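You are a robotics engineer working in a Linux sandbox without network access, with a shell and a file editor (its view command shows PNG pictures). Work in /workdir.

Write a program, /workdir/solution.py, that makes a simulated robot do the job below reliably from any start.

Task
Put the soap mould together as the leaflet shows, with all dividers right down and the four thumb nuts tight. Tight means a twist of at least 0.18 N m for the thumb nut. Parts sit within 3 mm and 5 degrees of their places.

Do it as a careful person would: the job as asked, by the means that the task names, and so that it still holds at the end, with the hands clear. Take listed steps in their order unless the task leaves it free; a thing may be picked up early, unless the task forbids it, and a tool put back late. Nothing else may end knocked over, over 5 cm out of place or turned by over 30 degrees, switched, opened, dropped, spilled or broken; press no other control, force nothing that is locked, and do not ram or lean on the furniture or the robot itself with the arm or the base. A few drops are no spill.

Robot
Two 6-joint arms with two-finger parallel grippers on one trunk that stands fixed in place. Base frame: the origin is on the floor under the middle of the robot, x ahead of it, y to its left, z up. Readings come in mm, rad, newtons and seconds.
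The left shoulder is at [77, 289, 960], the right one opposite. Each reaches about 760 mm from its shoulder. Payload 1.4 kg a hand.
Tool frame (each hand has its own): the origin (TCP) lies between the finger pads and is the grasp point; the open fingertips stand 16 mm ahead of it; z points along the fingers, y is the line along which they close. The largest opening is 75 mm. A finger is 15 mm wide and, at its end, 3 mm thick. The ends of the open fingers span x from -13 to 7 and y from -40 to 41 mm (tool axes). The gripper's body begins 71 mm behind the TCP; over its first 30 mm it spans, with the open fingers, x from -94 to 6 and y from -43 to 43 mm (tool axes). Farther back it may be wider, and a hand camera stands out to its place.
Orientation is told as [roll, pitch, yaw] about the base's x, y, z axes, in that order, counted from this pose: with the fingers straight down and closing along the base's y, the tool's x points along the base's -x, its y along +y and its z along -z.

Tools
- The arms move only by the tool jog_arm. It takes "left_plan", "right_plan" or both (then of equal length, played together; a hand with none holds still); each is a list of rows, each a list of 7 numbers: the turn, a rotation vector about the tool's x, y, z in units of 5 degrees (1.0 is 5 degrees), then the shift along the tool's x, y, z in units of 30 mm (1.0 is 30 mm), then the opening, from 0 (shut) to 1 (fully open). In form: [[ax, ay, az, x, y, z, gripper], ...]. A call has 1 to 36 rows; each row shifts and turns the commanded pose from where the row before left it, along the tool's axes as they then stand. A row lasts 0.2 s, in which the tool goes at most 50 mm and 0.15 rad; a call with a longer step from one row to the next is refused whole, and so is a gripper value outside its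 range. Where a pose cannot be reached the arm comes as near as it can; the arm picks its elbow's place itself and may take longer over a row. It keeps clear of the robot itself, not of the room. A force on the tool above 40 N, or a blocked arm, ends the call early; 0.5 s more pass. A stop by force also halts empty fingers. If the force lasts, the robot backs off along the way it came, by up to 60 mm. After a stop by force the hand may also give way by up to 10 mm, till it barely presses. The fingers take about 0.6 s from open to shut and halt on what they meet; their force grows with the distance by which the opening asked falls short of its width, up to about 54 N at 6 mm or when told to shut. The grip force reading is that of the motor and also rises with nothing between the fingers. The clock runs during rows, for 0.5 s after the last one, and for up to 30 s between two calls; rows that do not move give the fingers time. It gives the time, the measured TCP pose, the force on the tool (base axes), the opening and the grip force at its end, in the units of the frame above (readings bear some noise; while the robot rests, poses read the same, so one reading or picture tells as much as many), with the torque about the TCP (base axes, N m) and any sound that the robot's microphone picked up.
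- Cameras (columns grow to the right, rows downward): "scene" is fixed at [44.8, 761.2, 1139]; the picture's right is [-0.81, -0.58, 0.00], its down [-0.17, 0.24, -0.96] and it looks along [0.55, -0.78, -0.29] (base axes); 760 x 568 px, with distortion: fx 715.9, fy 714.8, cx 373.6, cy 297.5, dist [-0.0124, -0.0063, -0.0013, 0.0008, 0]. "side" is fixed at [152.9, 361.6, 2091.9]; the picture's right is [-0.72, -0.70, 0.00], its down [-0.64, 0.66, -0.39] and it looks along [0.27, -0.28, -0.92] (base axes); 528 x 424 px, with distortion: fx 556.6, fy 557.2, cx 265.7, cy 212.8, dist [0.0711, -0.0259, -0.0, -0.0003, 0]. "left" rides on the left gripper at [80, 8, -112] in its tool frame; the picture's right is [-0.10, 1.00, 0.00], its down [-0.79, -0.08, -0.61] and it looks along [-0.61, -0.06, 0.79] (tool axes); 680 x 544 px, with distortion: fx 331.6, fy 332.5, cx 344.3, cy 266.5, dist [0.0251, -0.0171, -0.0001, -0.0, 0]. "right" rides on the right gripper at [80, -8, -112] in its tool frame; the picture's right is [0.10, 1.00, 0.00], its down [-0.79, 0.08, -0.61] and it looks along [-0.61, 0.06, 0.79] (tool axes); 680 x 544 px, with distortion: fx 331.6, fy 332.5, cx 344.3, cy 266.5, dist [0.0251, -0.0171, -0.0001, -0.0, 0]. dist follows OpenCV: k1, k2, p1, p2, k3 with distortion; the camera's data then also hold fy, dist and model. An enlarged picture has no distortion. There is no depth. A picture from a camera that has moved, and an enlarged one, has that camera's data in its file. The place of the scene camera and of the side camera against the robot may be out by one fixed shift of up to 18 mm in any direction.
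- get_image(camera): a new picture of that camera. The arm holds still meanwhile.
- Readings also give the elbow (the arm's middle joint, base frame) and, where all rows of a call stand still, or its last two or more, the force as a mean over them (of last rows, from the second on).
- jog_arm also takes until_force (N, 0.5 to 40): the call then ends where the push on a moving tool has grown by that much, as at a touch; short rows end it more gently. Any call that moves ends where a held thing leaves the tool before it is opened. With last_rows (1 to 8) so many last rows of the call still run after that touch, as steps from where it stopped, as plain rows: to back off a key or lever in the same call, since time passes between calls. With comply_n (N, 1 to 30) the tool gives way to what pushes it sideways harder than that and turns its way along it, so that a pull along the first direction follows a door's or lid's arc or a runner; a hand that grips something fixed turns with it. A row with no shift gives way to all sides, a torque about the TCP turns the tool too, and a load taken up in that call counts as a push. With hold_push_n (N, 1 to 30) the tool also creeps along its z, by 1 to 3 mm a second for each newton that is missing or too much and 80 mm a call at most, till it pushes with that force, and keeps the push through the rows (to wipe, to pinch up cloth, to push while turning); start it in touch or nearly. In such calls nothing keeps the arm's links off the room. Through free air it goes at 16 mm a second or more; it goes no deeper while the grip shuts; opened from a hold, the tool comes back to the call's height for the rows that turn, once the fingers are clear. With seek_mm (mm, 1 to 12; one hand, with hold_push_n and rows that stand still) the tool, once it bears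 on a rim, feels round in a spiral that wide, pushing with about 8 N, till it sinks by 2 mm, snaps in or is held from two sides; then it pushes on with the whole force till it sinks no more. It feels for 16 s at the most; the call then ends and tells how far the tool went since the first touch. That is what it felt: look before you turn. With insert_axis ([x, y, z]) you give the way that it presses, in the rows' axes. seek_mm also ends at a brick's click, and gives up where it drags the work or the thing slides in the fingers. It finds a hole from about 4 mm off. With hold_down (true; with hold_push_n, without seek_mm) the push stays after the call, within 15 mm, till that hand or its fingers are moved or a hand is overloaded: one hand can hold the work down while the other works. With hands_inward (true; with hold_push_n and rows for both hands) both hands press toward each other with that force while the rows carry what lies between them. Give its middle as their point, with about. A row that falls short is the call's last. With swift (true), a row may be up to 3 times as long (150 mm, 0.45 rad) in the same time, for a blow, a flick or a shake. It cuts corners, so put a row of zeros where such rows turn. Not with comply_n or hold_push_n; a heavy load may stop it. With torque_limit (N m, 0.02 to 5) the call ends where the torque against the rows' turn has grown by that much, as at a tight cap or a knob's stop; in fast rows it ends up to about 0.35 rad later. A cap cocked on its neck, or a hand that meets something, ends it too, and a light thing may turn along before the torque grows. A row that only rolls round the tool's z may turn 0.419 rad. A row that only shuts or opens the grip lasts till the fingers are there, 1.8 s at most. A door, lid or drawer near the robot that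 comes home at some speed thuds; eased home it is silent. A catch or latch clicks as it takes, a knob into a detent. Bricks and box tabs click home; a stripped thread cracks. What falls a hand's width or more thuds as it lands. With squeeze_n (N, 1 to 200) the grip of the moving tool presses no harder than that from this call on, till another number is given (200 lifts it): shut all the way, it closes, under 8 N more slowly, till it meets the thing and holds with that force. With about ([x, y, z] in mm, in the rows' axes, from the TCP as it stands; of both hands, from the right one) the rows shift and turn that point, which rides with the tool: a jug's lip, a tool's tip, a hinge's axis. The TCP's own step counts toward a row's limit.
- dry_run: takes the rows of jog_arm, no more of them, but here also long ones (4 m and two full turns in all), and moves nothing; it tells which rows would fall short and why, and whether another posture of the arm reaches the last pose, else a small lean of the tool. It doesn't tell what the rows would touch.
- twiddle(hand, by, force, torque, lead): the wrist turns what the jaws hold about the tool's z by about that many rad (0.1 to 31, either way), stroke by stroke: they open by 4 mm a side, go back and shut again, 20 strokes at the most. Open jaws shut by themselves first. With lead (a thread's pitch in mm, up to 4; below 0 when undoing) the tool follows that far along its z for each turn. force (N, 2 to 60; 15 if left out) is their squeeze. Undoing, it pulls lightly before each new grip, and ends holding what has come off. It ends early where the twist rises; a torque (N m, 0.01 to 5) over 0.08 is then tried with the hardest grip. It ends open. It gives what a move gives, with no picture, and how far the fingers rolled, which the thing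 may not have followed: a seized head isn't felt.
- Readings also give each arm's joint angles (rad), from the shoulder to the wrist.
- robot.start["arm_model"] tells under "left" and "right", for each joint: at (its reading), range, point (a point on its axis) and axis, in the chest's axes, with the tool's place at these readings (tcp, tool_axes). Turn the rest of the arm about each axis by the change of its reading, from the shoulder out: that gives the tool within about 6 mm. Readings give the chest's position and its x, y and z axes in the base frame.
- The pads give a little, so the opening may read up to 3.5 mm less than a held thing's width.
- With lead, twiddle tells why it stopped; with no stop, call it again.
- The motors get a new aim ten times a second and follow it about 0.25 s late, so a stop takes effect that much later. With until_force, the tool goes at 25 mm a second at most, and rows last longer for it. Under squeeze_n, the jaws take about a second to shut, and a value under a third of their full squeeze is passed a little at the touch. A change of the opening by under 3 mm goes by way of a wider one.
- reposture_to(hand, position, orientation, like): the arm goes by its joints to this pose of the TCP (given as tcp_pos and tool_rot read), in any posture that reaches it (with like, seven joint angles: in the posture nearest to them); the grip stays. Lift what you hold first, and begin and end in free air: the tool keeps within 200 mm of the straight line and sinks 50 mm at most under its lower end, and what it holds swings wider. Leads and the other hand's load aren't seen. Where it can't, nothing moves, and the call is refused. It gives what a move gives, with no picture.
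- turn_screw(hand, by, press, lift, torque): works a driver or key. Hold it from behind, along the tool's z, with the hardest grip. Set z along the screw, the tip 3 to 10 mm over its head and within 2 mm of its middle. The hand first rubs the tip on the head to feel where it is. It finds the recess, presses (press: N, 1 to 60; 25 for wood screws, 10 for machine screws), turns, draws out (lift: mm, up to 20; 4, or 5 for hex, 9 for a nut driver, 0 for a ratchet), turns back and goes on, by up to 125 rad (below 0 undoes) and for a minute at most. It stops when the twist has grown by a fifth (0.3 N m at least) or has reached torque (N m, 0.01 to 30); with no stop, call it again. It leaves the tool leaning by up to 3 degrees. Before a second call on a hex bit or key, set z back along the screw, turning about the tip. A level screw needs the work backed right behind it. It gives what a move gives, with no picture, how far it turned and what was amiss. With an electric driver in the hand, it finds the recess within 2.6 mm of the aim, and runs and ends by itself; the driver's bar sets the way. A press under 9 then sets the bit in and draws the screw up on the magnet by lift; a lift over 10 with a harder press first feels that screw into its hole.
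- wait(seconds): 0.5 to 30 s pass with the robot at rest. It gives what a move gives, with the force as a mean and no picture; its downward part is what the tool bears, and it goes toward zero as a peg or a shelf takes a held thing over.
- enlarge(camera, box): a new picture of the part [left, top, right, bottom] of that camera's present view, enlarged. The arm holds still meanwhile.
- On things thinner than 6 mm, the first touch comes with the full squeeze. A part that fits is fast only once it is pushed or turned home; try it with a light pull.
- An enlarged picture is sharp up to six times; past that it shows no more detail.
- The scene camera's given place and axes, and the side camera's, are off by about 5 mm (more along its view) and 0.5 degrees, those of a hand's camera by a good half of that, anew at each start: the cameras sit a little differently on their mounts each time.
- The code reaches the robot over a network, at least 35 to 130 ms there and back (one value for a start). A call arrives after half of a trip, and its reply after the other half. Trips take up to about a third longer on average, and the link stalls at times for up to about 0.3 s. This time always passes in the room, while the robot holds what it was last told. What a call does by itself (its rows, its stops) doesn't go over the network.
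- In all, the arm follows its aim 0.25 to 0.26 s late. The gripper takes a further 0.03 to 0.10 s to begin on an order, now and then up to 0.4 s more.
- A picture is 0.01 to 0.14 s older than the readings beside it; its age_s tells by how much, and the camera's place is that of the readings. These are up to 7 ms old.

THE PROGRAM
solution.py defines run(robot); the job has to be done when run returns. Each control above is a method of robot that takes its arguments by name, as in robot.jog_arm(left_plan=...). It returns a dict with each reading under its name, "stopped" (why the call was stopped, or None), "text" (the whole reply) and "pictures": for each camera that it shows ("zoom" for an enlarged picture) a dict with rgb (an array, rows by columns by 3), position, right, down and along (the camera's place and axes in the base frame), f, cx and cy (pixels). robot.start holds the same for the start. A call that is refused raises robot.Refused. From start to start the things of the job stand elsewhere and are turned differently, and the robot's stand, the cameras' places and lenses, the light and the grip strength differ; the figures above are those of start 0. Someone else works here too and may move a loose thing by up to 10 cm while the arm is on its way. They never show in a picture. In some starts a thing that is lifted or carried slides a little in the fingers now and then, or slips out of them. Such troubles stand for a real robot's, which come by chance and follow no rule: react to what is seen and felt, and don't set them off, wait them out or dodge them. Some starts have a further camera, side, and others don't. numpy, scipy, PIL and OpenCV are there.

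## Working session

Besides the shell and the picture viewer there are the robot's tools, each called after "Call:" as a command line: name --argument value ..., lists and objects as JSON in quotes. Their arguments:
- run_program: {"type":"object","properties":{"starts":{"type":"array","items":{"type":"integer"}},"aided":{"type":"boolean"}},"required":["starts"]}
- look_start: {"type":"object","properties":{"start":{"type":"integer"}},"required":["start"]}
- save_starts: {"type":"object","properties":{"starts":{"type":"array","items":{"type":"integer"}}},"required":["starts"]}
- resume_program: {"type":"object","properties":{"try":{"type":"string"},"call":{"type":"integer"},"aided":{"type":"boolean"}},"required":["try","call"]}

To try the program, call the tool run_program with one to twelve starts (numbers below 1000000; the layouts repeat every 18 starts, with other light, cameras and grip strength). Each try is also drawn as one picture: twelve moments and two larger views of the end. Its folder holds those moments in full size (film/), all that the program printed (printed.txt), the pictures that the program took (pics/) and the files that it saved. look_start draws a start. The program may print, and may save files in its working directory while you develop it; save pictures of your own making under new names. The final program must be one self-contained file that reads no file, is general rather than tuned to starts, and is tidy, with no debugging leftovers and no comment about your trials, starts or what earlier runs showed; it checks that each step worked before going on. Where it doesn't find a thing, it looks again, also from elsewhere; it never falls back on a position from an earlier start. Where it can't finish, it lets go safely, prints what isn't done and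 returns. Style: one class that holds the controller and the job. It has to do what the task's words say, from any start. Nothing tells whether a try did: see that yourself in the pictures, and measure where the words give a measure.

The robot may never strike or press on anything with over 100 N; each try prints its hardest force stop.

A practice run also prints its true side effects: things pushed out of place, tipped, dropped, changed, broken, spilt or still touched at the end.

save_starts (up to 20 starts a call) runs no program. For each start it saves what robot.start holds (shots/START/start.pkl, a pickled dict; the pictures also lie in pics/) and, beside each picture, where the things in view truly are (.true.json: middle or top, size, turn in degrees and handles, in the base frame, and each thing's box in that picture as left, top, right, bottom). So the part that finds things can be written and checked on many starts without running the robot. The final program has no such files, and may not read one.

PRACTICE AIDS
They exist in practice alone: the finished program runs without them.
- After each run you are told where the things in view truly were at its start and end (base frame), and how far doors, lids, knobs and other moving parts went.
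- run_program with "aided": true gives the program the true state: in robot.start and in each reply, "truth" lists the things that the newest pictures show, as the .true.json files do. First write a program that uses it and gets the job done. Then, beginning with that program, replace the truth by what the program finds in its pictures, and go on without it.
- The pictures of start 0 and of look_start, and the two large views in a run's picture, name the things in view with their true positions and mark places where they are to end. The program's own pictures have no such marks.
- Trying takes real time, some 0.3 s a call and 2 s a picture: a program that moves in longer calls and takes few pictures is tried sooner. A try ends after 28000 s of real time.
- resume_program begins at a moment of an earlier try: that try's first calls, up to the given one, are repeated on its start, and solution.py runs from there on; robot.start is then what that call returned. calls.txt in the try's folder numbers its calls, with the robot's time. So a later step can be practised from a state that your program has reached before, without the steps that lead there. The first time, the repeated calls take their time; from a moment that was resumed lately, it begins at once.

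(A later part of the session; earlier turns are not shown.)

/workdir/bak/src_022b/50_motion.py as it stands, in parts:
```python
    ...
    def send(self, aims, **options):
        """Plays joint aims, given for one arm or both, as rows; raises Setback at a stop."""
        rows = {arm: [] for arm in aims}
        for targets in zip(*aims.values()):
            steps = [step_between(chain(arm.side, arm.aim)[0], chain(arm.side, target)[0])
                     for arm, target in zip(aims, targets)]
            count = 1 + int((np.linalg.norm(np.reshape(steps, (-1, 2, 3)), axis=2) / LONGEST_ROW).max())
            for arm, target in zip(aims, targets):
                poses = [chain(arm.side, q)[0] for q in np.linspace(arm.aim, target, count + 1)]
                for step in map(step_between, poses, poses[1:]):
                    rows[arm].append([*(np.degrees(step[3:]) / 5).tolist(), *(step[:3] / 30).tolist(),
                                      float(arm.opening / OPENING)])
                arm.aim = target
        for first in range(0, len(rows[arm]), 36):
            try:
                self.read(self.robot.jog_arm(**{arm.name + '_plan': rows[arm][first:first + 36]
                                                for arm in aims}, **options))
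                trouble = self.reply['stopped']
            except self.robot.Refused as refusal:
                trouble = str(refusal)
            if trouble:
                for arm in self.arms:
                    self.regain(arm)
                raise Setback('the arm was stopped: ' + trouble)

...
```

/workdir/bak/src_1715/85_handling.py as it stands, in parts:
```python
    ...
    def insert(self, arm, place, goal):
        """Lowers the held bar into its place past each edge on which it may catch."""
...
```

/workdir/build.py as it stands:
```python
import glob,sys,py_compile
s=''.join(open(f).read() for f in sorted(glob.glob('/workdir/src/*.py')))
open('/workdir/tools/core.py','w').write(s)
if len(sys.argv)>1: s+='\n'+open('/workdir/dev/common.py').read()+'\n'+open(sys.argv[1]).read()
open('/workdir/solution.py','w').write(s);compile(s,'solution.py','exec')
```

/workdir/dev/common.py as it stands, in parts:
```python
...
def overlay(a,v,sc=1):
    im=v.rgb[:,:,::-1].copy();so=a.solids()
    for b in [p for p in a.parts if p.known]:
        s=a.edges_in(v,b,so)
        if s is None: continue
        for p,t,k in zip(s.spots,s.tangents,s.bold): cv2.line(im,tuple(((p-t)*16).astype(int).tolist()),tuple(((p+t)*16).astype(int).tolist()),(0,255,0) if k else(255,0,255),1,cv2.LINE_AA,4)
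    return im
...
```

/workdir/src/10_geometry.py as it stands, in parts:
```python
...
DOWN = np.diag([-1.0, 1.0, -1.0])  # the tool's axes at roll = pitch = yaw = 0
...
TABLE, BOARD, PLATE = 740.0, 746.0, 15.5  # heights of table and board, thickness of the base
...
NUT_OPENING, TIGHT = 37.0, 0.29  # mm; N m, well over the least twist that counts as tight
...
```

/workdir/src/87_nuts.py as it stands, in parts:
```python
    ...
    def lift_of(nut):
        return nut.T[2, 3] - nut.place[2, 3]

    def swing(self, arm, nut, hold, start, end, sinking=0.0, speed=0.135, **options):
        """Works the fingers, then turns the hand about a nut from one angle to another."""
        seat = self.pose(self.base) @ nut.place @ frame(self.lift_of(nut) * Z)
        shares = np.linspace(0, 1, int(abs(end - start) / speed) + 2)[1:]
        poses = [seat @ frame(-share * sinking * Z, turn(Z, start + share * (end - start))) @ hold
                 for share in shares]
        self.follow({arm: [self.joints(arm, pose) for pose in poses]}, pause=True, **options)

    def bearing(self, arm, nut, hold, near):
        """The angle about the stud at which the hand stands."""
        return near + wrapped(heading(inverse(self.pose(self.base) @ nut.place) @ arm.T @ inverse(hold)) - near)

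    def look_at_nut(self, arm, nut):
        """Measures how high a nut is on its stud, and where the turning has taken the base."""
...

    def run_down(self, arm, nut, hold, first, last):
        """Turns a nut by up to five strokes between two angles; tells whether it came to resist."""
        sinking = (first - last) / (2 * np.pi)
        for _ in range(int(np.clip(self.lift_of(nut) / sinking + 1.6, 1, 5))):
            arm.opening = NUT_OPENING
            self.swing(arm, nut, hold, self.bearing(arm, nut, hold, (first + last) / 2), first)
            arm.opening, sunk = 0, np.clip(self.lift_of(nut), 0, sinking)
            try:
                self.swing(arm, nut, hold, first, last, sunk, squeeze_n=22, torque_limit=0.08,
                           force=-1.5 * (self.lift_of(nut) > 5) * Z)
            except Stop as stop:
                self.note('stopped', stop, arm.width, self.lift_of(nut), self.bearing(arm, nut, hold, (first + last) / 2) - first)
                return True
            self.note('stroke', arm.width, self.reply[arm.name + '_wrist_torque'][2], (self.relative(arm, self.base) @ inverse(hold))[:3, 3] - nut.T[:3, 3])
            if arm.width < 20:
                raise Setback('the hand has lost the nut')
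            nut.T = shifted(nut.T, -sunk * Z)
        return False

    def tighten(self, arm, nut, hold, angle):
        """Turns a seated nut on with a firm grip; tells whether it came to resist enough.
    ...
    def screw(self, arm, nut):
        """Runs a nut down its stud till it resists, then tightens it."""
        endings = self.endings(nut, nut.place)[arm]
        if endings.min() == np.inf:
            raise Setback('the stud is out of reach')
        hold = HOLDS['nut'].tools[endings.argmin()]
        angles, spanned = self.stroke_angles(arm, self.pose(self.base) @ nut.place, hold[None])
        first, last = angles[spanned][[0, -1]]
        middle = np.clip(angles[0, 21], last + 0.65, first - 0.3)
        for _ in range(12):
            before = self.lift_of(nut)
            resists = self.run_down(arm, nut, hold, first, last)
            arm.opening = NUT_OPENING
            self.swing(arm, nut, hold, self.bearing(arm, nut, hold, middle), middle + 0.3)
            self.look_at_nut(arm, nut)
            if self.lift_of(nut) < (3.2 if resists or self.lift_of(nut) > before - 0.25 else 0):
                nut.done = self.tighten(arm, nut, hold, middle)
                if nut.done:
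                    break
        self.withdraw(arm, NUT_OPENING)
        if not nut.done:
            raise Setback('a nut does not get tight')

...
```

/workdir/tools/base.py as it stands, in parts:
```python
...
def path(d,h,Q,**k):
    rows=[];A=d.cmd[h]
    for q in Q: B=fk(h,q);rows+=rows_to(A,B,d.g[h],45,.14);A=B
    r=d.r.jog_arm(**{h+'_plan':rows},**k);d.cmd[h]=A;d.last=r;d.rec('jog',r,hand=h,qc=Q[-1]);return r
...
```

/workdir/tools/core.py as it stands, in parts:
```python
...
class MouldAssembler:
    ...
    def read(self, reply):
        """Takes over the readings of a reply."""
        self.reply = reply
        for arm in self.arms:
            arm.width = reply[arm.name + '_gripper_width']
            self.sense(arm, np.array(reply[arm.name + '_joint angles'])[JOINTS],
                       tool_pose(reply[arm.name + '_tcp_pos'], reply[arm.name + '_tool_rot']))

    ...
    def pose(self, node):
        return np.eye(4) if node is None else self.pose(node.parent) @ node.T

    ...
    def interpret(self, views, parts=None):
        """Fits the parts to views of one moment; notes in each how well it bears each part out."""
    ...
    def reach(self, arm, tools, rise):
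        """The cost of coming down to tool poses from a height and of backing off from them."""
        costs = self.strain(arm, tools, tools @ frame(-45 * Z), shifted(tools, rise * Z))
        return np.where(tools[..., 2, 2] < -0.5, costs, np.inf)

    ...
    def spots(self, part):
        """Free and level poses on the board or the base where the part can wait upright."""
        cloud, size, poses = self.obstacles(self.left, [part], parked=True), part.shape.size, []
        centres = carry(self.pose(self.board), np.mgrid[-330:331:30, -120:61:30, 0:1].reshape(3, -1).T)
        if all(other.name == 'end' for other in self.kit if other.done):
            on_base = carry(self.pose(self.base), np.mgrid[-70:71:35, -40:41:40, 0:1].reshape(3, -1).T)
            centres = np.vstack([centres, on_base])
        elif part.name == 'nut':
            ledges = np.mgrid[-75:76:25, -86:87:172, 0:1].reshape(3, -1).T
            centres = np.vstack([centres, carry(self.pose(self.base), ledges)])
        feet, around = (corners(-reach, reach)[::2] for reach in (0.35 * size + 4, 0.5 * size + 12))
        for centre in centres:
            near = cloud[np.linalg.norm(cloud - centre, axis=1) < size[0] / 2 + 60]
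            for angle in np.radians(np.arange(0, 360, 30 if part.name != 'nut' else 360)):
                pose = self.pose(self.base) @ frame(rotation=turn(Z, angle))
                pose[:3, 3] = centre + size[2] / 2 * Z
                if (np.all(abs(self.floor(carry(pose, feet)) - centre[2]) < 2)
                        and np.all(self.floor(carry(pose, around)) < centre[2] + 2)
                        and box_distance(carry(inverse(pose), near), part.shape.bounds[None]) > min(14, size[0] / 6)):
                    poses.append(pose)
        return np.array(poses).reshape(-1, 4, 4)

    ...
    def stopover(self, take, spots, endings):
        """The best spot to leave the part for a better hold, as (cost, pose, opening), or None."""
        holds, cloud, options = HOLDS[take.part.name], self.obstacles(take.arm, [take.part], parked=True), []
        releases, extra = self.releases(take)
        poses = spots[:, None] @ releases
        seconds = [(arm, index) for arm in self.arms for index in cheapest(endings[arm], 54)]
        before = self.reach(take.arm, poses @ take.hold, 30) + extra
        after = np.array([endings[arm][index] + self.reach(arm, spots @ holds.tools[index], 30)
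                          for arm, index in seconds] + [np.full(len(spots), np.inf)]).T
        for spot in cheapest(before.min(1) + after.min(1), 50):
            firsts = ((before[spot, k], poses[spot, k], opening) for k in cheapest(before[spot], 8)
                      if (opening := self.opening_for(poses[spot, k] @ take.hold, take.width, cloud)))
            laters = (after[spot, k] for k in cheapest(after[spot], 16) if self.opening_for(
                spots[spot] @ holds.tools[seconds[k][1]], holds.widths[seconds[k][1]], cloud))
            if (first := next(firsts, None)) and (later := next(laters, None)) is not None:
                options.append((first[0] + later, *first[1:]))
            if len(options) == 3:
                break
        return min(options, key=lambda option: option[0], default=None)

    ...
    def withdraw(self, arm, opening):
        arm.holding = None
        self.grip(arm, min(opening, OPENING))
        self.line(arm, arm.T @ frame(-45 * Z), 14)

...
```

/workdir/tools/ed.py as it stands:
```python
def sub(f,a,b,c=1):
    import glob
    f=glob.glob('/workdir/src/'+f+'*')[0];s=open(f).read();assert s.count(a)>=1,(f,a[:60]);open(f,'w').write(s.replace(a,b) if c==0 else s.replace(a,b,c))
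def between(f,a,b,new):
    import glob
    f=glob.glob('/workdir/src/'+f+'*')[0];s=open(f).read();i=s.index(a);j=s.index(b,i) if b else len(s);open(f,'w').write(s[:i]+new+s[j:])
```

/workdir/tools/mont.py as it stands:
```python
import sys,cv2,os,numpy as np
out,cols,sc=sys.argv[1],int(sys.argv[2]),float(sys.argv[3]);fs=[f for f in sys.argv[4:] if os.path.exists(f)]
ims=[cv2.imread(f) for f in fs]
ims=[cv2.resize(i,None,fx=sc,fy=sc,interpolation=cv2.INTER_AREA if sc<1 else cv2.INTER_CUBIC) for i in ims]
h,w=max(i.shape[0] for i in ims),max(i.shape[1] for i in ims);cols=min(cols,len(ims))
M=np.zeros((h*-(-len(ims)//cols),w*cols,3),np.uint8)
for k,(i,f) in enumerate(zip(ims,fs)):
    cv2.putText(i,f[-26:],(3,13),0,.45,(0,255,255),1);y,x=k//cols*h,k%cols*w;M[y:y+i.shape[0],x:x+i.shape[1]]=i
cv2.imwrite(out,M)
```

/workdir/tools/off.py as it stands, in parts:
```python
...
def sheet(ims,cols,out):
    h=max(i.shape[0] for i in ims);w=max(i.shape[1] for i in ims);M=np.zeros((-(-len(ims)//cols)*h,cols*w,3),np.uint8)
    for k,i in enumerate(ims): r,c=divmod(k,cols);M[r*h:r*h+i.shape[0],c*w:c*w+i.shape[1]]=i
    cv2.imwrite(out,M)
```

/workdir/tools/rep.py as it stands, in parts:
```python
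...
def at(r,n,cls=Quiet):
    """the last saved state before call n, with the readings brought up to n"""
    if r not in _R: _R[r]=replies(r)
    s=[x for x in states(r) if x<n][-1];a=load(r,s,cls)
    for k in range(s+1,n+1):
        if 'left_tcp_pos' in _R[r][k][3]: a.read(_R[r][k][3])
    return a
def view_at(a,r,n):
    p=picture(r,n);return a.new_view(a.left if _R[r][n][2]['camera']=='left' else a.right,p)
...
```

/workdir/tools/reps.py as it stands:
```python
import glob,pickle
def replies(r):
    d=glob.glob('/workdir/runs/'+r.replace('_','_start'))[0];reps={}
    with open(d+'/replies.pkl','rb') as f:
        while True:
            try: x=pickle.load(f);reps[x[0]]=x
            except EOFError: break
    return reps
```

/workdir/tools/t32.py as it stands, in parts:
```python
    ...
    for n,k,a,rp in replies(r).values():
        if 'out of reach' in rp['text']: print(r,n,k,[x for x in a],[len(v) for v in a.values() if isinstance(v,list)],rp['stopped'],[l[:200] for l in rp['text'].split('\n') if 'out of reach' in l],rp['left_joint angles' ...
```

```bash
cd /workdir && for r in 48 50 51; do echo == $r; grep -E "stopped|stroke|tighten| nut [0-9-]|onstud" runs/023_start$r/log.txt | sed -e 's/the arm was stopped: //' -e 's/; the commanded.*one//' | cut -c1-150 | awk '{ if ($3=="stroke") {s=s" s"$5} else { if (s) print "   ",s; s=""; print } }' | sed -e 's/stopped in row/row/' -e 's/the torque against the turn/T/' | cut -c1-170; done
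```

```text
== 48
12 16.0 trials nut 0.9060017 [ 422.5 -287.5] [0.87 0.75]
12 16.0 found nut 0.87
12 16.0 trials nut 0.8972699 [ 465. -360.] [0.92 0.79]
12 16.0 found nut 0.92
12 16.0 trials nut 0.89595205 [ 442.5 -210. ] [0.92 0.8 ]
12 16.0 found nut 0.92
12 16.0 trials nut 0.6368885 [467.5 217.5] [0.24 0.27]
12 16.0 trials nut 0.6227154 [467.5 290. ] [0.24 0.27 0.24 0.24]
12 16.0 trials nut 0.6193402 [467.5 252.5] [0.24 0.27 0.24 0.24 0.26 0.29]
12 16.0 trials nut 0.59140843 [467.5 325. ] [0.24 0.27 0.24 0.24 0.26 0.29 0.32 0.33]
63 143.4 trials nut 0.6313362 [467.5 307.5] [0.26 0.29 0.32 0.3  0.35 0.3  0.31 0.27 0.25 0.3  0.29 0.26 0.24 0.28 0.38 0.31 0.26 0.25]
63 143.4 trials nut 0.621134 [467.5 270. ] [0.23 0.25 0.34 0.3  0.42 0.31 0.29 0.33 0.28 0.32 0.32 0.3  0.28 0.29 0.37 0.3  0.3  0.29]
63 143.4 trials nut 0.6202274 [467.5 217.5] [0.31 0.28 0.34 0.34 0.45 0.38 0.33 0.26 0.31 0.39 0.42 0.27 0.32 0.28 0.37 0.3  0.35 0.37]
63 143.4 trials nut 0.6157813 [467.5 337.5] [0.27 0.33 0.38 0.34 0.38 0.4  0.35 0.33 0.32 0.36 0.32 0.32 0.27 0.29 0.36 0.28 0.37 0.31]
75 168.3 trials nut 0.68565893 [467.5 215. ] [0.27 0.28 0.38 0.29 0.33 0.3  0.39 0.42 0.28 0.39 0.38 0.28 0.25 0.27 0.36 0.31 0.3  0.33]
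75 168.3 trials nut 0.6688907 [467.5 277.5] [0.23 0.24 0.33 0.26 0.26 0.27 0.34 0.35 0.23 0.39 0.33 0.22 0.19 0.24 0.34 0.25 0.27 0.24]
75 168.3 trials nut 0.6658782 [467.5 242.5] [0.27 0.26 0.37 0.28 0.3  0.27 0.34 0.35 0.23 0.36 0.37 0.25 0.21 0.24 0.37 0.26 0.27 0.29]
75 168.3 trials nut 0.5985505 [467.5 352.5] [0.27 0.26 0.31 0.29 0.25 0.24 0.29 0.34 0.27 0.27 0.27 0.25 0.2  0.23 0.34 0.32 0.36 0.28]
94 saved onstud
     s0.08 s0.08 s0.06 s0.1 s0.09
106 312.2 nut 3.166905039914056 (0.9130433655719655, 32) [400.93 -14.88] 1.5560410013355928
     s0.09 s0.08 s0.1 s0.09 s0.03
118 406.4 nut 0.45673560591456663 (0.894692516624775, 28) [400.8  -16.26] 1.557268180557388
122 423.1 stopped row 26 (right hand): the torque grew by the amount asked 25.1 0.45673560591456663 -3.006713069866903
124 427.3 nut 0.058827783723991445 (0.905620699859711, 32) [401.24 -17.4 ] 1.5567621061156076
125 429.4 tighten 0.07 -0.01 37.2 -0.88 [ -4. -21.  14. -18.  18.  13.]
126 431.0 tighten 0.08 -0.0 37.2 -0.944 [ -6.  14. -20. -10.  15.  14.]
127 432.6 tighten 0.04 -0.02 37.2 -1.01 [ -5.  -3. -20.  16.  10.  10.]
128 434.4 tighten 0.24 0.04 24.6 -1.054 [ -2.  15. -19.  15.  19.  24.]
129 436.0 tighten 0.26 0.1 24.6 -1.11 [ -0.  15. -19.  14.  22.  28.]
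130 437.6 tighten 0.31 0.19 24.6 -1.166 [ -4.  16. -20.  16.  20.  31.]
131 439.1 tighten 0.36 0.23 24.6 -1.224 [ -5.  16. -21.  16.  20.  33.]
132 440.7 tighten 0.41 0.28 24.6 -1.276 [ -3.  17. -22.  18.  22.  40.]
133 442.3 tighten 0.46 0.33 24.6 -1.332 [ -5.  18. -24.  21.  22.  45.]
149 464.6 trials nut 0.6404836 [467.5 217.5] [0.25 0.29 0.31 0.28 0.41 0.31 0.35 0.28 0.36 0.34 0.4  0.28 0.27 0.24 0.37 0.34 0.3  0.31]
149 464.6 trials nut 0.6242565 [467.5 297.5] [0.27 0.28 0.3  0.3  0.36 0.26 0.31 0.34 0.28 0.27 0.3  0.25 0.23 0.27 0.4  0.28 0.28 0.23]
149 464.6 trials nut 0.62298864 [467.5 267.5] [0.29 0.26 0.33 0.3  0.38 0.27 0.31 0.29 0.26 0.34 0.28 0.28 0.26 0.28 0.36 0.28 0.3  0.27]
149 464.6 trials nut 0.5954454 [467.5 325. ] [0.27 0.31 0.35 0.33 0.41 0.29 0.35 0.37 0.35 0.3  0.36 0.26 0.3  0.28 0.4  0.31 0.33 0.33]
170 saved onstud
     s0.11 s0.06 s0.1 s0.07 s0.11
182 615.1 nut 3.2243691597308413 (0.8934788425154429, 33) [399.76 -17.53] 1.5572636839889735
     s0.08 s0.07 s0.08 s0.07 s0.06
194 712.0 nut 0.48042493428528843 (0.8865051610403587, 33) [399.27 -18.41] 1.5505155810874929
198 728.4 stopped row 28 (right hand): the torque grew by the amount asked 25.1 0.48042493428528843 -3.1903447651706682
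200 732.4 nut 0.09878729472901426 (0.890724935865569, 33) [399.32 -19.33] 1.5469907986271056
201 734.4 tighten 0.09 0.0 37.0 -1.077 [ -7. -31.  10. -10.  12.  12.]
202 736.0 tighten 0.07 0.0 37.0 -1.139 [ -7.  24. -20.  14.  15.  13.]
203 737.6 tighten 0.07 -0.0 37.0 -1.202 [ -5.  -4. -21.  14.  11.  12.]
204 739.4 tighten 0.32 0.07 24.2 -1.245 [ -5.  24. -21.  13.  13.  30.]
205 741.0 tighten 0.34 0.16 24.2 -1.299 [ -5.  -4. -21.  14.  16.  35.]
206 742.5 tighten 0.39 0.27 24.2 -1.353 [ -6.  25. -22.  15.  16.  42.]
207 744.1 tighten 0.43 0.31 24.2 -1.408 [ -5.  25. -22.  16.  18.  47.]
== 50
12 15.8 trials nut 0.8932743 [420.  -87.5] [0.94 0.78]
12 15.8 found nut 0.94
12 15.8 trials nut 0.8844923 [ 437.5 -230. ] [0.95 0.8 ]
12 15.8 found nut 0.95
12 15.8 trials nut 0.85962224 [ 382.5 -187.5] [0.79 0.63]
12 15.8 found nut 0.79
12 15.8 trials nut 0.78522474 [ 442.5 -347.5] [0.74 0.72]
12 15.8 found nut 0.74
65 135.8 trials nut 0.77216834 [ 442.5 -347.5] [0.72 0.71 0.88 0.65 0.56 0.58 0.58 0.74 0.66 0.69 0.65 0.58 0.56 0.66 0.59 0.58 0.6  0.7 ]
65 135.8 found nut 0.88
80 175.0 trials nut 0.9136797 [480.  -97.5] [0.89 0.7 ]
80 175.0 found nut 0.89
101 saved onstud
     s0.1 s0.15 s0.07 s0.14
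113 301.2 stopped row 5 (right hand): the torque grew by the amount asked 24.2 4.2659683351483295 -0.14318729108800143
115 304.4 nut 4.235508310478771 (0.8166111581509533, 33) [407.8   77.55] -1.5899445938391574
     s0.15 s0.13 s0.11 s0.13 s0.13
127 398.8 nut 1.3045915732366566 (0.8817067364154723, 33) [408.37  76.43] -1.5898788885274528
     s0.13
133 432.1 stopped row 22 (right hand): the torque grew by the amount asked 24.6 0.7475492724150214 -2.6045795805768006
135 435.5 nut 0.34299566956131855 (0.9069211984127149, 33) [408.42  76.24] -1.5905481770692
136 437.6 tighten 0.11 0.0 36.6 2.506 [ -5. -24.  12. -14.  13.  19.]
137 439.2 tighten 0.13 0.0 36.6 2.437 [-7. 23.  7. -9. 12. 12.]
138 440.8 tighten 0.08 0.0 36.6 2.383 [ -6.  21.   7. -10.  13.  18.]
139 442.5 tighten 0.29 0.06 24.3 2.33 [ -5. -24.   7. -11.  11.  26.]
140 444.1 tighten 0.25 0.1 24.3 2.274 [-4. 21.  4. 14. 16. 30.]
141 445.7 tighten 0.31 0.18 24.3 2.216 [ -3.  -1. -20.  12.  17.  32.]
142 447.2 tighten 0.37 0.2 24.2 2.165 [  1.  22. -19.  12.  21.  41.]
143 448.8 tighten 0.41 0.26 24.2 2.109 [ -0.  23. -21.  16.  23.  45.]
144 450.4 tighten 0.38 0.28 24.0 2.046 [  1.  24. -21.  14.  22.  42.]
145 451.9 tighten 0.42 0.3 23.8 1.994 [  1.  24. -21.  14.  25.  49.]
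171 saved onstud
     s0.14 s0.12 s0.09 s0.14
183 582.9 stopped row 5 (right hand): the torque grew by the amount asked 24.2 3.3783323330335975 -0.11984134925375711
185 586.3 nut 3.9962442738296176 (0.8927915985266565, 32) [406.45  77.82] -1.5914247348177737
     s0.14 s0.1 s0.14 s0.11 s0.14
197 682.1 nut 0.7235463621840026 (0.9011536011817857, 32) [406.28  75.87] -1.598799645368609
     s0.14
203 717.4 stopped row 29 (right hand): the torque grew by the amount asked 24.2 0.1665040613623674 -3.1265230563465223
205 721.2 nut -0.2413477042001233 (0.9160482235542758, 32) [406.85  74.16] -1.6046807016659144
206 723.2 tighten 0.09 0.0 37.1 2.258 [ -7. -33.  11. -11.  10.  17.]
207 724.8 tighten 0.06 -0.01 37.1 2.187 [-6. 21. -8.  8. 10. 12.]
208 726.4 tighten 0.11 0.0 37.1 2.128 [ -2. -36. -17. -13.   8.  14.]
209 728.2 tighten 0.32 0.08 24.6 2.088 [  2. -40.  13.  -0.  16.  32.]
210 729.7 tighten 0.31 0.16 24.6 2.035 [  1. -39.  -4.  13.  18.  40.]
211 731.3 tighten 0.33 0.23 24.6 1.975 [  3. -37. -23.  15.  13.  38.]
212 732.9 tighten 0.39 0.26 24.6 1.922 [ -3.  23. -24.  16.  17.  45.]
213 734.5 tighten 0.4 0.29 24.5 1.864 [ -6.  27. -25.   8.  18.  47.]
214 736.0 tighten 0.4 0.31 24.3 1.807 [ -2.  26. -23.   6.  21.  50.]
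== 51
12 20.2 trials nut 0.9040343 [ 520.  -182.5] [0.93 0.83]
12 20.2 found nut 0.93
12 20.2 trials nut 0.9014391 [ 500. -125.] [0.91 0.81]
12 20.2 found nut 0.91
12 20.2 trials nut 0.8804393 [ 500. -245.] [0.95 0.85]
12 20.2 found nut 0.95
12 20.2 trials nut 0.5707352 [547.5 282.5] [0.45 0.44]
12 20.2 trials nut 0.39072675 [625. 295.] [0.45 0.44 0.41 0.35]
12 20.2 trials nut 0.3856207 [ 502.5 -380. ] [0.45 0.44 0.41 0.35 0.38 0.35]
12 20.2 trials nut 0.38033468 [495.  307.5] [0.45 0.44 0.41 0.35 0.38 0.35 0.29 0.31]
45 113.2 trials nut 0.559065 [552.5 285. ] [0.41 0.38]
45 113.2 trials nut 0.45618364 [ 450.  -102.5] [0.41 0.38 0.18 0.12]
45 113.2 trials nut 0.42154396 [630.  302.5] [0.41 0.38 0.18 0.12 0.33 0.3 ]
45 113.2 trials nut 0.40870917 [ 507.5 -380. ] [0.41 0.38 0.18 0.12 0.33 0.3  0.42 0.35]
97 225.8 trials nut 0.611018 [550. 285.] [0.41 0.39 0.45 0.33 0.38 0.27 0.3  0.37 0.45 0.48 0.53 0.45 0.38 0.34 0.36 0.43 0.39 0.45]
97 225.8 trials nut 0.39254588 [627.5 295. ] [0.37 0.42 0.37 0.32 0.34 0.26 0.39 0.36 0.36 0.41 0.28 0.4  0.44 0.45 0.45 0.41 0.39 0.31]
97 225.8 trials nut 0.37652826 [575.  492.5] [0.29 0.36 0.29 0.27 0.24 0.24 0.28 0.24 0.27 0.29 0.32 0.26 0.28 0.23 0.38 0.33 0.31 0.3 ]
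97 225.8 trials nut 0.37573498 [ 505.  -382.5] [0.39 0.33 0.4  0.42 0.4  0.34 0.39 0.39 0.4  0.37 0.38 0.34 0.39 0.41 0.36 0.39 0.36 0.32]
97 225.8 found nut 0.53
120 saved onstud
     s0.1 s0.08 s0.15 s0.09 s0.08
132 379.4 nut 3.3286427846506967 (0.8457234268961595, 32) [464.76  59.73] -1.5701938142799448
     s0.06 s0.09 s0.1 s0.08 s0.06
144 473.2 nut 0.5624329449567256 (0.8616959461426585, 32) [463.9   58.08] -1.5682024476195535
148 490.5 stopped row 28 (right hand): the torque grew by the amount asked 25.2 0.5624329449567256 -3.171767160574759
150 494.1 nut 0.13159623886049587 (0.8552656172442141, 32) [463.56  57.64] -1.5677362494010545
151 496.4 tighten 0.13 0.0 37.2 2.334 [ -6. -29.  14. -14.   9.  11.]
152 498.0 tighten 0.09 0.0 37.2 2.278 [  3.   0.  13. -14.  17.  16.]
153 499.6 tighten 0.09 0.0 37.2 2.215 [  6. -28.  11. -15.  12.  12.]
154 501.4 tighten 0.28 0.05 24.7 2.172 [ -4.   1.   8. -11.  20.  28.]
155 503.0 tighten 0.25 0.1 24.7 2.119 [ 0.  3.  7.  9. 23. 35.]
156 504.6 tighten 0.31 0.18 24.7 2.066 [  1.   4. -24.  10.  24.  42.]
157 506.2 tighten 0.38 0.21 24.7 2.001 [ -3.  28. -15.   3.  26.  37.]
158 507.8 tighten 0.42 0.27 24.7 1.953 [  5.  31. -16.   5.  28.  47.]
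159 509.4 tighten 0.48 0.32 24.7 1.897 [ -2.  33. -18.   7.  31.  50.]
187 saved onstud
191 577.1 stopped row 24 (right hand): the torque grew by the amount asked 24.4 5.541794888108484 -2.5563456547244217
193 580.9 nut 5.354766554947034 (0.8373362005625037, 34) [464.52  57.1 ] -1.5587160330781586
197 587.7 stopped row 5 (right hand): the torque grew by the amount asked 24.2 5.354766554947034 -0.06935209660816843
199 590.5 nut 5.953871737249017 (0.9063502117700571, 34) [461.84  56.66] -1.5729004388081755
     s0.11
205 621.2 stopped row 24 (right hand): the torque grew by the amount asked 24.2 5.54006888521009 -2.5737980826401485
207 625.0 nut 4.646626249467239 (0.8575502587948193, 34) [460.76  56.02] -1.5849509497772059
211 639.6 stopped row 24 (right hand): the torque grew by the amount asked 23.9 4.646626249467239 -2.581165176127322
213 643.4 nut 4.219713603275622 (0.8889922720759987, 34) [460.04  55.42] -1.5941112930665087
217 658.5 stopped row 24 (right hand): the torque grew by the amount asked 24.2 4.219713603275622 -2.5568976858953283
219 662.3 nut 3.8762639827197134 (0.8732419450423322, 34) [458.92  55.31] -1.6002042098774527
223 677.4 stopped row 24 (right hand): the torque grew by the amount asked 24.2 3.8762639827197134 -2.577315068081983
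225 681.2 nut 3.445960560108851 (0.8689212520028663, 34) [457.72  55.08] -1.6065667507971926
229 694.9 stopped row 24 (right hand): the torque grew by the amount asked 23.9 3.445960560108851 -2.54639655097926
231 698.6 nut 3.180241307207787 (0.8876952666742245, 34) [457.07  54.36] -1.6146101385485974
232 700.6 tighten 0.09 0.0 36.9 2.135 [  8. -32.  11. -15.  14.  13.]
233 702.2 tighten 0.11 0.0 36.9 2.078 [  7.  20.  21. -27.  13.  12.]
234 703.8 tighten 0.07 0.0 36.9 2.019 [  7.  -2. -21.  21.  13.  13.]
235 705.6 tighten 0.12 0.01 23.9 1.963 [  6.  23. -23.  21.  16.  15.]
236 707.2 tighten 0.1 0.01 23.9 1.903 [  5.  25. -25.  21.  16.  14.]
237 708.7 tighten 0.15 0.03 23.9 1.842 [  5.  26. -27.  24.  18.  13.]
238 710.3 tighten 0.11 0.03 23.9 1.782 [  5.  22. -17.  14.  19.  11.]
     s0.1 s0.11 s0.11 s0.13 s0.11
252 790.7 nut 1.0696237196195781 (0.885982695794264, 34) [454.63  53.52] -1.633022650547983
256 805.8 stopped row 24 (right hand): the torque grew by the amount asked 24.2 1.0696237196195781 -2.589418774731855
258 809.8 nut 0.7553922419736239 (0.873265935517725, 34) [453.76  53.38] -1.6377716461111096
259 811.8 tighten 0.1 0.0 37.2 2.135 [  5. -35.  17. -21.  13.  11.]
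260 813.4 tighten 0.09 0.0 37.2 2.076 [  7. -34. -22.  19.  12.  11.]
261 814.9 tighten 0.11 0.0 37.2 2.021 [  7.  19. -22.  16.  12.  17.]
262 816.8 tighten 0.13 0.01 23.9 1.963 [  6.  23. -26.  17.  18.  14.]
263 818.3 tighten 0.16 0.03 23.9 1.902 [  5.  21. -21.  13.  18.  13.]
264 819.9 tighten 0.15 0.05 23.9 1.846 [  5.  25. -29.  20.  20.  16.]
265 821.5 tighten 0.11 0.04 23.9 1.784 [  5.  23. -26.  18.  22.  13.]
     s0.12
273 850.6 stopped row 18 (right hand): the torque grew by the amount asked 25.0 0.3415893899346969 -1.819438694525159
275 853.2 nut -0.025222927599372724 (0.8955619581066141, 34) [452.07  52.68] -1.6496808845307611
276 855.2 tighten 0.1 0.0 36.9 2.134 [  7. -35.  17. -23.  15.  11.]
277 856.8 tighten 0.08 0.0 36.9 2.079 [  7. -33. -17.  14.  13.  13.]
278 858.6 tighten 0.11 0.0 36.9 2.019 [  8.  19. -21.  22.  13.  15.]
279 860.4 tighten 0.27 0.06 24.7 1.98 [  8.  22. -22.  19.  25.  33.]
280 861.9 tighten 0.34 0.14 24.7 1.923 [  8.  23. -24.  21.  28.  34.]
281 863.5 tighten 0.34 0.22 24.7 1.862 [  7.  24. -24.  21.  26.  33.]
282 865.1 tighten 0.19 0.19 24.2 1.789 [  6.  22. -21.  14.  21.  19.]
283 866.7 tighten 0.3 0.18 23.9 1.744 [  6.  26. -29.  24.  28.  34.]
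284 868.3 tighten 0.41 0.2 23.9 1.69 [  6.  23. -22.  18.  29.  39.]
285 869.9 tighten 0.4 0.27 23.9 1.633 [  6.  23. -23.  21.  32.  42.]
286 871.5 tighten 0.47 0.33 23.9 1.577 [  6.  21. -18.  16.  35.  46.]
```

```bash
cd /workdir && python3 - <<'EOF'
import sys;sys.path.insert(0,'/workdir/tools')
from ed import *
sub('87',"def run_down(self, arm, nut, hold, first, last):","def run_down(self, arm, nut, hold, first, last, torque):")
sub('87',"torque_limit=0.08,","torque_limit=torque,")
between('87',"        for _ in range(12):","        self.withdraw(arm, NUT_OPENING)\n        if not nut.done","""        torque = 0.09
        for _ in range(14):
            before = self.lift_of(nut)
            resists = self.run_down(arm, nut, hold, first, last, torque)
            torque += 0.04 * resists  # it may have been the friction of a joint that turns back
            arm.opening = NUT_OPENING
            self.swing(arm, nut, hold, self.bearing(arm, nut, hold, middle), middle + 0.3)
            self.look_at_nut(arm, nut)
            if self.lift_of(nut) < (3.2 if resists or self.lift_of(nut) > before - 0.25 else 0):
                nut.done = self.tighten(arm, nut, hold, middle)
                if nut.done:
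                    break
""")
sub('80',"        before = self.reach(take.arm, poses @ take.hold, 30) + extra\n","""        on_ledge = spots[:, 2, 3] > BOARD + PLATE  # from where a tipping nut may fall
        before = self.reach(take.arm, poses @ take.hold, 30) + np.outer(1 + 3 * on_ledge, extra)
""")
sub('80',"(0.35 * size + 4, 0.5 * size + 12))","(0.35 * size + 4, np.maximum(0.5 * size + 12, 34 * (part.name == 'nut'))))")
EOF
python3 build.py; sed -n '/def screw(/,/def screwer/p' src/87_nuts.py; python3 tools/ctx.py 023_51 26 56 | cut -c1-220 | grep -v "trials\|racks"
```

```text
    def screw(self, arm, nut):
        """Runs a nut down its stud till it resists, then tightens it."""
        endings = self.endings(nut, nut.place)[arm]
        if endings.min() == np.inf:
            raise Setback('the stud is out of reach')
        hold = HOLDS['nut'].tools[endings.argmin()]
        angles, spanned = self.stroke_angles(arm, self.pose(self.base) @ nut.place, hold[None])
        first, last = angles[spanned][[0, -1]]
        middle = np.clip(angles[0, 21], last + 0.65, first - 0.3)
        torque = 0.09
        for _ in range(14):
            before = self.lift_of(nut)
            resists = self.run_down(arm, nut, hold, first, last, torque)
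            torque += 0.04 * resists  # it may have been the friction of a joint that turns back
            arm.opening = NUT_OPENING
            self.swing(arm, nut, hold, self.bearing(arm, nut, hold, middle), middle + 0.3)
            self.look_at_nut(arm, nut)
            if self.lift_of(nut) < (3.2 if resists or self.lift_of(nut) > before - 0.25 else 0):
                nut.done = self.tighten(arm, nut, hold, middle)
                if nut.done:
                    break
        self.withdraw(arm, NUT_OPENING)
        if not nut.done:
            raise Setback('a nut does not get tight')

    def screwer(self, nut, present=None):
      26 look right ba 0.91/319
      26 plan end right True 1.1 1.6 [ 0. -0. -7.] -0.20
27 76 l 20 op26  -> [ 279  419 1011] w 26.5 g 0.1 F [5 1 4] 
28 82 r 27 op42  -> [ 624 -299  840] w 41.6 g 0.1 F [-14   0  -1] 
      29 look right SHAKEN board end end table right
30 84 r 5 op42  -> [ 640 -299  845] w 41.6 g 0.1 F [-14  -1   1] 
      31 look right bo 0.13/49 en 0.18/110 en 0.02/132 SHAKEN board end end table right
      32 look right bo 0.17/59 en 0.57/113 SHAKEN board end table right
      32 found end 0.55
      32 SETBACK the end is not where it was
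33 90 r 9 op42  -> [ 627 -300  906] w 41.6 g 0.2 F [ 1  1 -4] 
34 98 l 33 op0  -> [386 195 957] w 0.0 g 2.0 F [-7  3 -3] 
34 98 r 33 op0  -> [ 372 -194  966] w 0.0 g 0.0 F [8 2 2] 
      35 look left ba 0.95/375
      36 look right ba 0.87/95 en 0.02/43
37 104 l 25 op0  -> [405 253 989] w 0.0 g 1.6 F [ 7 -2  3] 
37 104 r 25 op0  -> [ 396 -253  994] w 0.0 g 0.1 F [6 1 3] 
      38 look left ba 0.96/202
      39 look right bo 0.70/107 ba 0.87/80 en 0.06/87
40 108 l 13 op0  -> [ 424  373 1018] w 0.0 g 2.1 F [-8 -3 -5] 
40 108 r 13 op0  -> [ 418 -372 1022] w 0.0 g 0.1 F [-5  1 -3] 
      41 look left ba 0.94/180
      42 look right ba 0.87/108 en 0.08/107
43 113 l 16 op0  -> [ 337  133 1038] w 0.0 g 1.7 F [ 7 -3  4] 
43 113 r 16 op0  -> [ 329 -132 1050] w 0.0 g 0.1 F [4 0 1] 
      44 look left ba 0.96/575 en 0.08/156
      45 look right ba 0.93/500 en 0.10/151
      45 found end 0.9
      45 plan end right True 1.2 3.5 [ 0. -0. -7.] -0.20
46 126 l 21 op0  -> [ 284  422 1011] w 0.0 g 1.8 F [5 0 2] 
47 131 r 24 op43  -> [ 653 -310  855] w 43.7 g 0.2 F [-8  1  2] 
      48 look right bo 0.74/38 en 0.05/139
      49 look right SHAKEN board end table right
      49 found end 0.81
      49 flipped end -0.26
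      49 SETBACK the end is not where it was
50 137 r 9 op43  -> [ 652 -309  910] w 43.7 g 0.1 F [ 0  1 -5] 
      50 plan end right True 0.7 1.6 [ 0. -0. -7.] -0.20
51 141 r 7 op42  -> [ 624 -278  850] w 41.1 g 0.0 F [-12  -1  -1] 
      52 look right en 0.48/114
      52 SETBACK the end lies otherwise than it seemed to
53 144 r 9 op42  -> [ 624 -279  911] w 41.1 g 0.1 F [-3  1 -4] 
      53 plan end right True 0.7 1.6 [ 0. -0. -7.] -0.20
54 147 r 6 op42  -> [ 631 -298  849] w 41.1 g 0.0 F [-12   1   0] 
      55 look right
56 150 r 11 op42  -> [ 634 -304  831] w 41.1 g 0.1 F [-9  1  1] 
```

```bash
cd /workdir && d=runs/023_start51; python3 tools/mont.py v/m.jpg 3 0.75 $d/o0029_r.jpg $d/o0031_r.jpg $d/o0032_r.jpg $d/o0048_r.jpg $d/o0049_r.jpg $d/o0052_r.jpg; grep -E "^ +(end|board|base)" $d/log.txt | head -12; grep -iE "mould end" $d/printed.txt | head
```

```text
   board True [532.8  79.2 746. ] [ -0.   -0.  -90.7] 0 
   base True [562.7  78.9 761.5] [ -0.    0.  -90.7] 0 
   end True [ 459.3 -366.9  765. ] [-0.4 -3.3 90.2] 6 
   end True [ 613.  -316.9  765.5] [179.5  -0.1  92.7] 6 
   board True [536.2  78.1 745.9] [ -0.1  -0.  -90.8] 0 
   base True [466.9  60.3 761.6] [ -0.   0. -90.] 0 
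   end True [ 462.6 -368.3  764.9] [-0.3 -3.1 90.1] 6 
   end True [ 658.  -333.1  764.6] [170.8   1.6  92. ] 0 
   board True [535.4  79.2 745.9] [ -0.2   0.  -90.7] 0 
   base True [466.1  61.4 761.7] [ -0.1  -0.  -90. ] 0 
   end True [ 462.1 -367.3  764.8] [-0.1 -2.9 90. ] 6 
   end True [467.1 -60.2 781.7] [0.  0.1 0. ] 6 DONE
```

View /workdir/v/m.jpg

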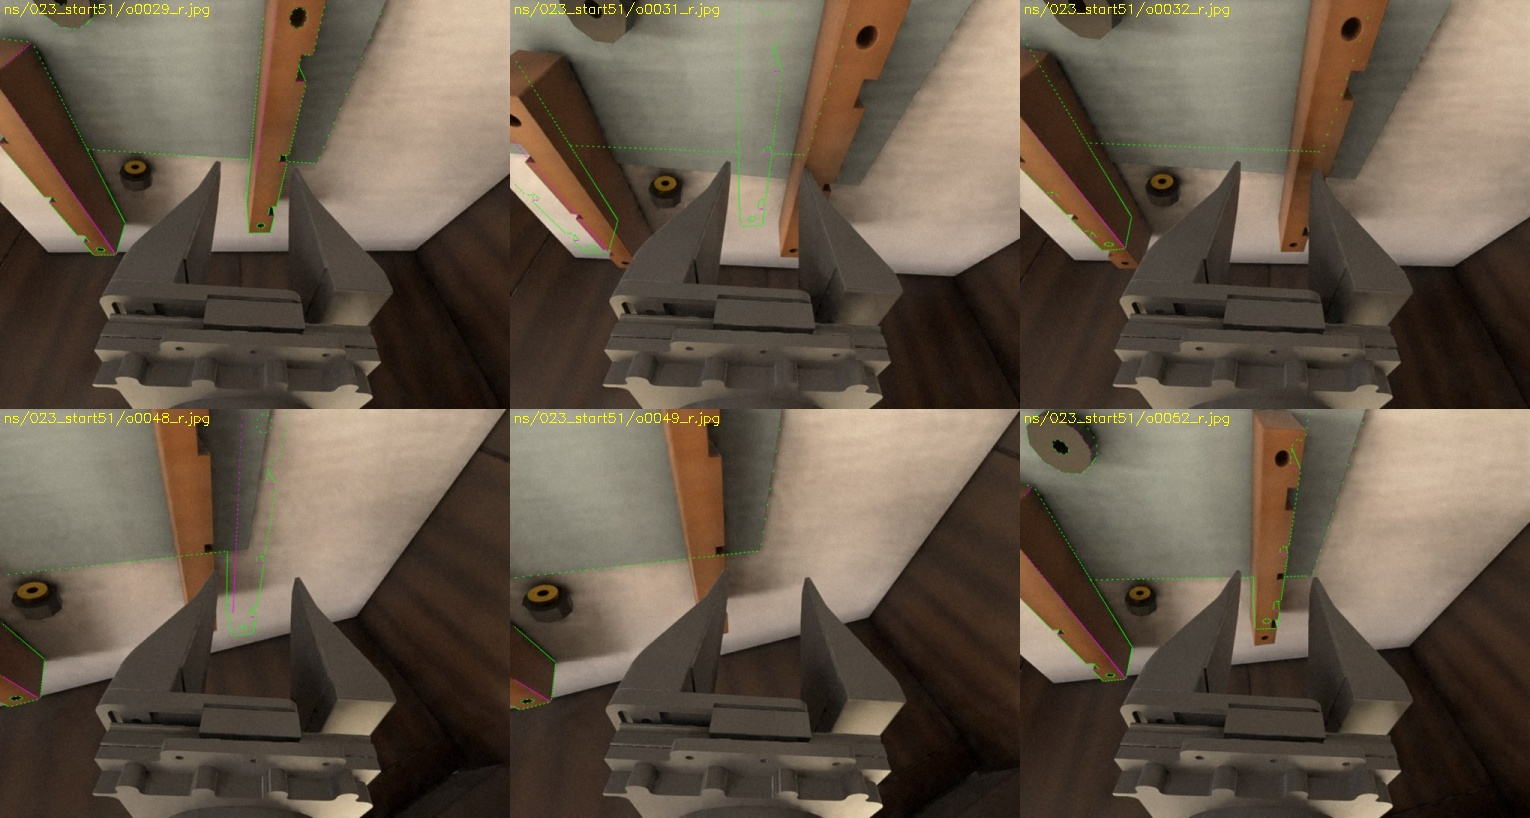

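```bash
cd /workdir/tools && cat > t64.py <<'EOF'
from rep import *
r='023_51';R=replies(r);a=at(r,28)
def st(t):
    print(t,'arm',a.right.T[:3,3].round(1),np.degrees(Rotation.from_matrix(a.right.T[:3,:3]@DOWN).as_euler('xyz')).round(1),'err',(1000*(a.right.true_q-a.right.q)).round(),'wob',(1000*a.right.errors[18:24]).round(),'| ends',[a.pose(p)[:3,3].round(1).tolist() for p in a.kit[:2]],'board',a.pose(a.board)[:3,3].round(1))
st('28');print(a.right.q,R[28][3]['right_joint angles'],R[28][3]['right_tcp_pos'],R[28][3]['right_tool_rot'])
ims=[];v=view_at(a,r,29);ims.append(overlay(a,v));a.interpret([v]);st('29');ims.append(overlay(a,v))
a.read(R[30][3]);st('30');print(a.right.q,R[30][3]['right_joint angles'],R[30][3]['right_tcp_pos'],R[30][3]['right_tool_rot'])
v=view_at(a,r,31);ims.append(overlay(a,v));a.interpret([v]);st('31');ims.append(overlay(a,v))
sheet(ims,2,'/workdir/v/m.jpg')
print(R[30][3]['text'][:300]);print(R[28][3]['text'][:300])
EOF
python3 t64.py
```

```text
28 arm [ 607.4 -304.9  825.1] [  6.2 -11.8 -88.7] err [-17.   3.  -3. 116.   9. -57.] wob [ 0.  0.  0.  0.  0. -0.] | ends [[462.1, -365.7, 765.0], [615.8, -315.4, 765.5]] board [534.8  80.6 745.9]
[-0.02  1.09  0.73  1.08  1.76  1.54] [-0.019, 1.093, 0.0, 0.73, 1.082, 1.759, 1.545] [623.6, -299.2, 840.0] [0.238, -0.19, -1.609]
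29 arm [ 605.5 -303.9  824.6] [  5.8 -11.5 -88.4] err [-16.   3.  -1. 121.   4. -59.] wob [ 1. -0.  2.  5. -3. -2.] | ends [[469.0, -367.5, 765.9], [622.9, -316.3, 765.2]] board [538.2  78.6 745.9]
30 arm [ 622.6 -305.4  829.1] [  7.6 -12.5 -89.1] err [-19.   3.  -2. 119.   5. -58.] wob [ 0. -0.  1.  3. -2. -1.] | ends [[469.0, -367.5, 765.9], [622.9, -316.3, 765.2]] board [538.2  78.6 745.9]
[-0.01  1.19  0.52  1.17  1.78  1.55] [-0.014, 1.194, 0.0, 0.517, 1.166, 1.777, 1.552] [640.1, -298.7, 845.3] [0.267, -0.202, -1.62]
31 arm [ 622.7 -305.4  829.1] [  7.6 -12.5 -89.1] err [-19.   3.  -2. 119.   5. -58.] wob [ 0. -0.  1.  3. -2. -1.] | ends [[469.0, -367.5, 765.9], [622.9, -316.4, 765.2]] board [538.2  78.5 745.9]
time_s: 83.8
left_tcp_pos: [278.4, 418.9, 1010.8]
left_tool_rot: [0.0, -0.176, 0.002]
left_force: [4.6, 0.9, 2.7]
left_wrist_torque: [0.1, 0.02, 0.11]
left_gripper_width: 26.5
left_grasp_force: 0.1
left_joint angles: [-0.473, -0.077, 0.0, 1.761, 1.302, 1.491, -0.464]
left_elbow: [60.1, 299.9, 1223.1
time_s: 81.8
left_tcp_pos: [278.6, 418.9, 1010.9]
left_tool_rot: [0.0, -0.176, 0.002]
left_force: [4.7, 1.8, 2.1]
left_wrist_torque: [0.08, 0.0, 0.1]
left_gripper_width: 26.5
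left_grasp_force: 0.2
left_joint angles: [-0.473, -0.077, 0.0, 1.759, 1.302, 1.491, -0.464]
left_elbow: [60.1, 299.9, 1223.1]
```

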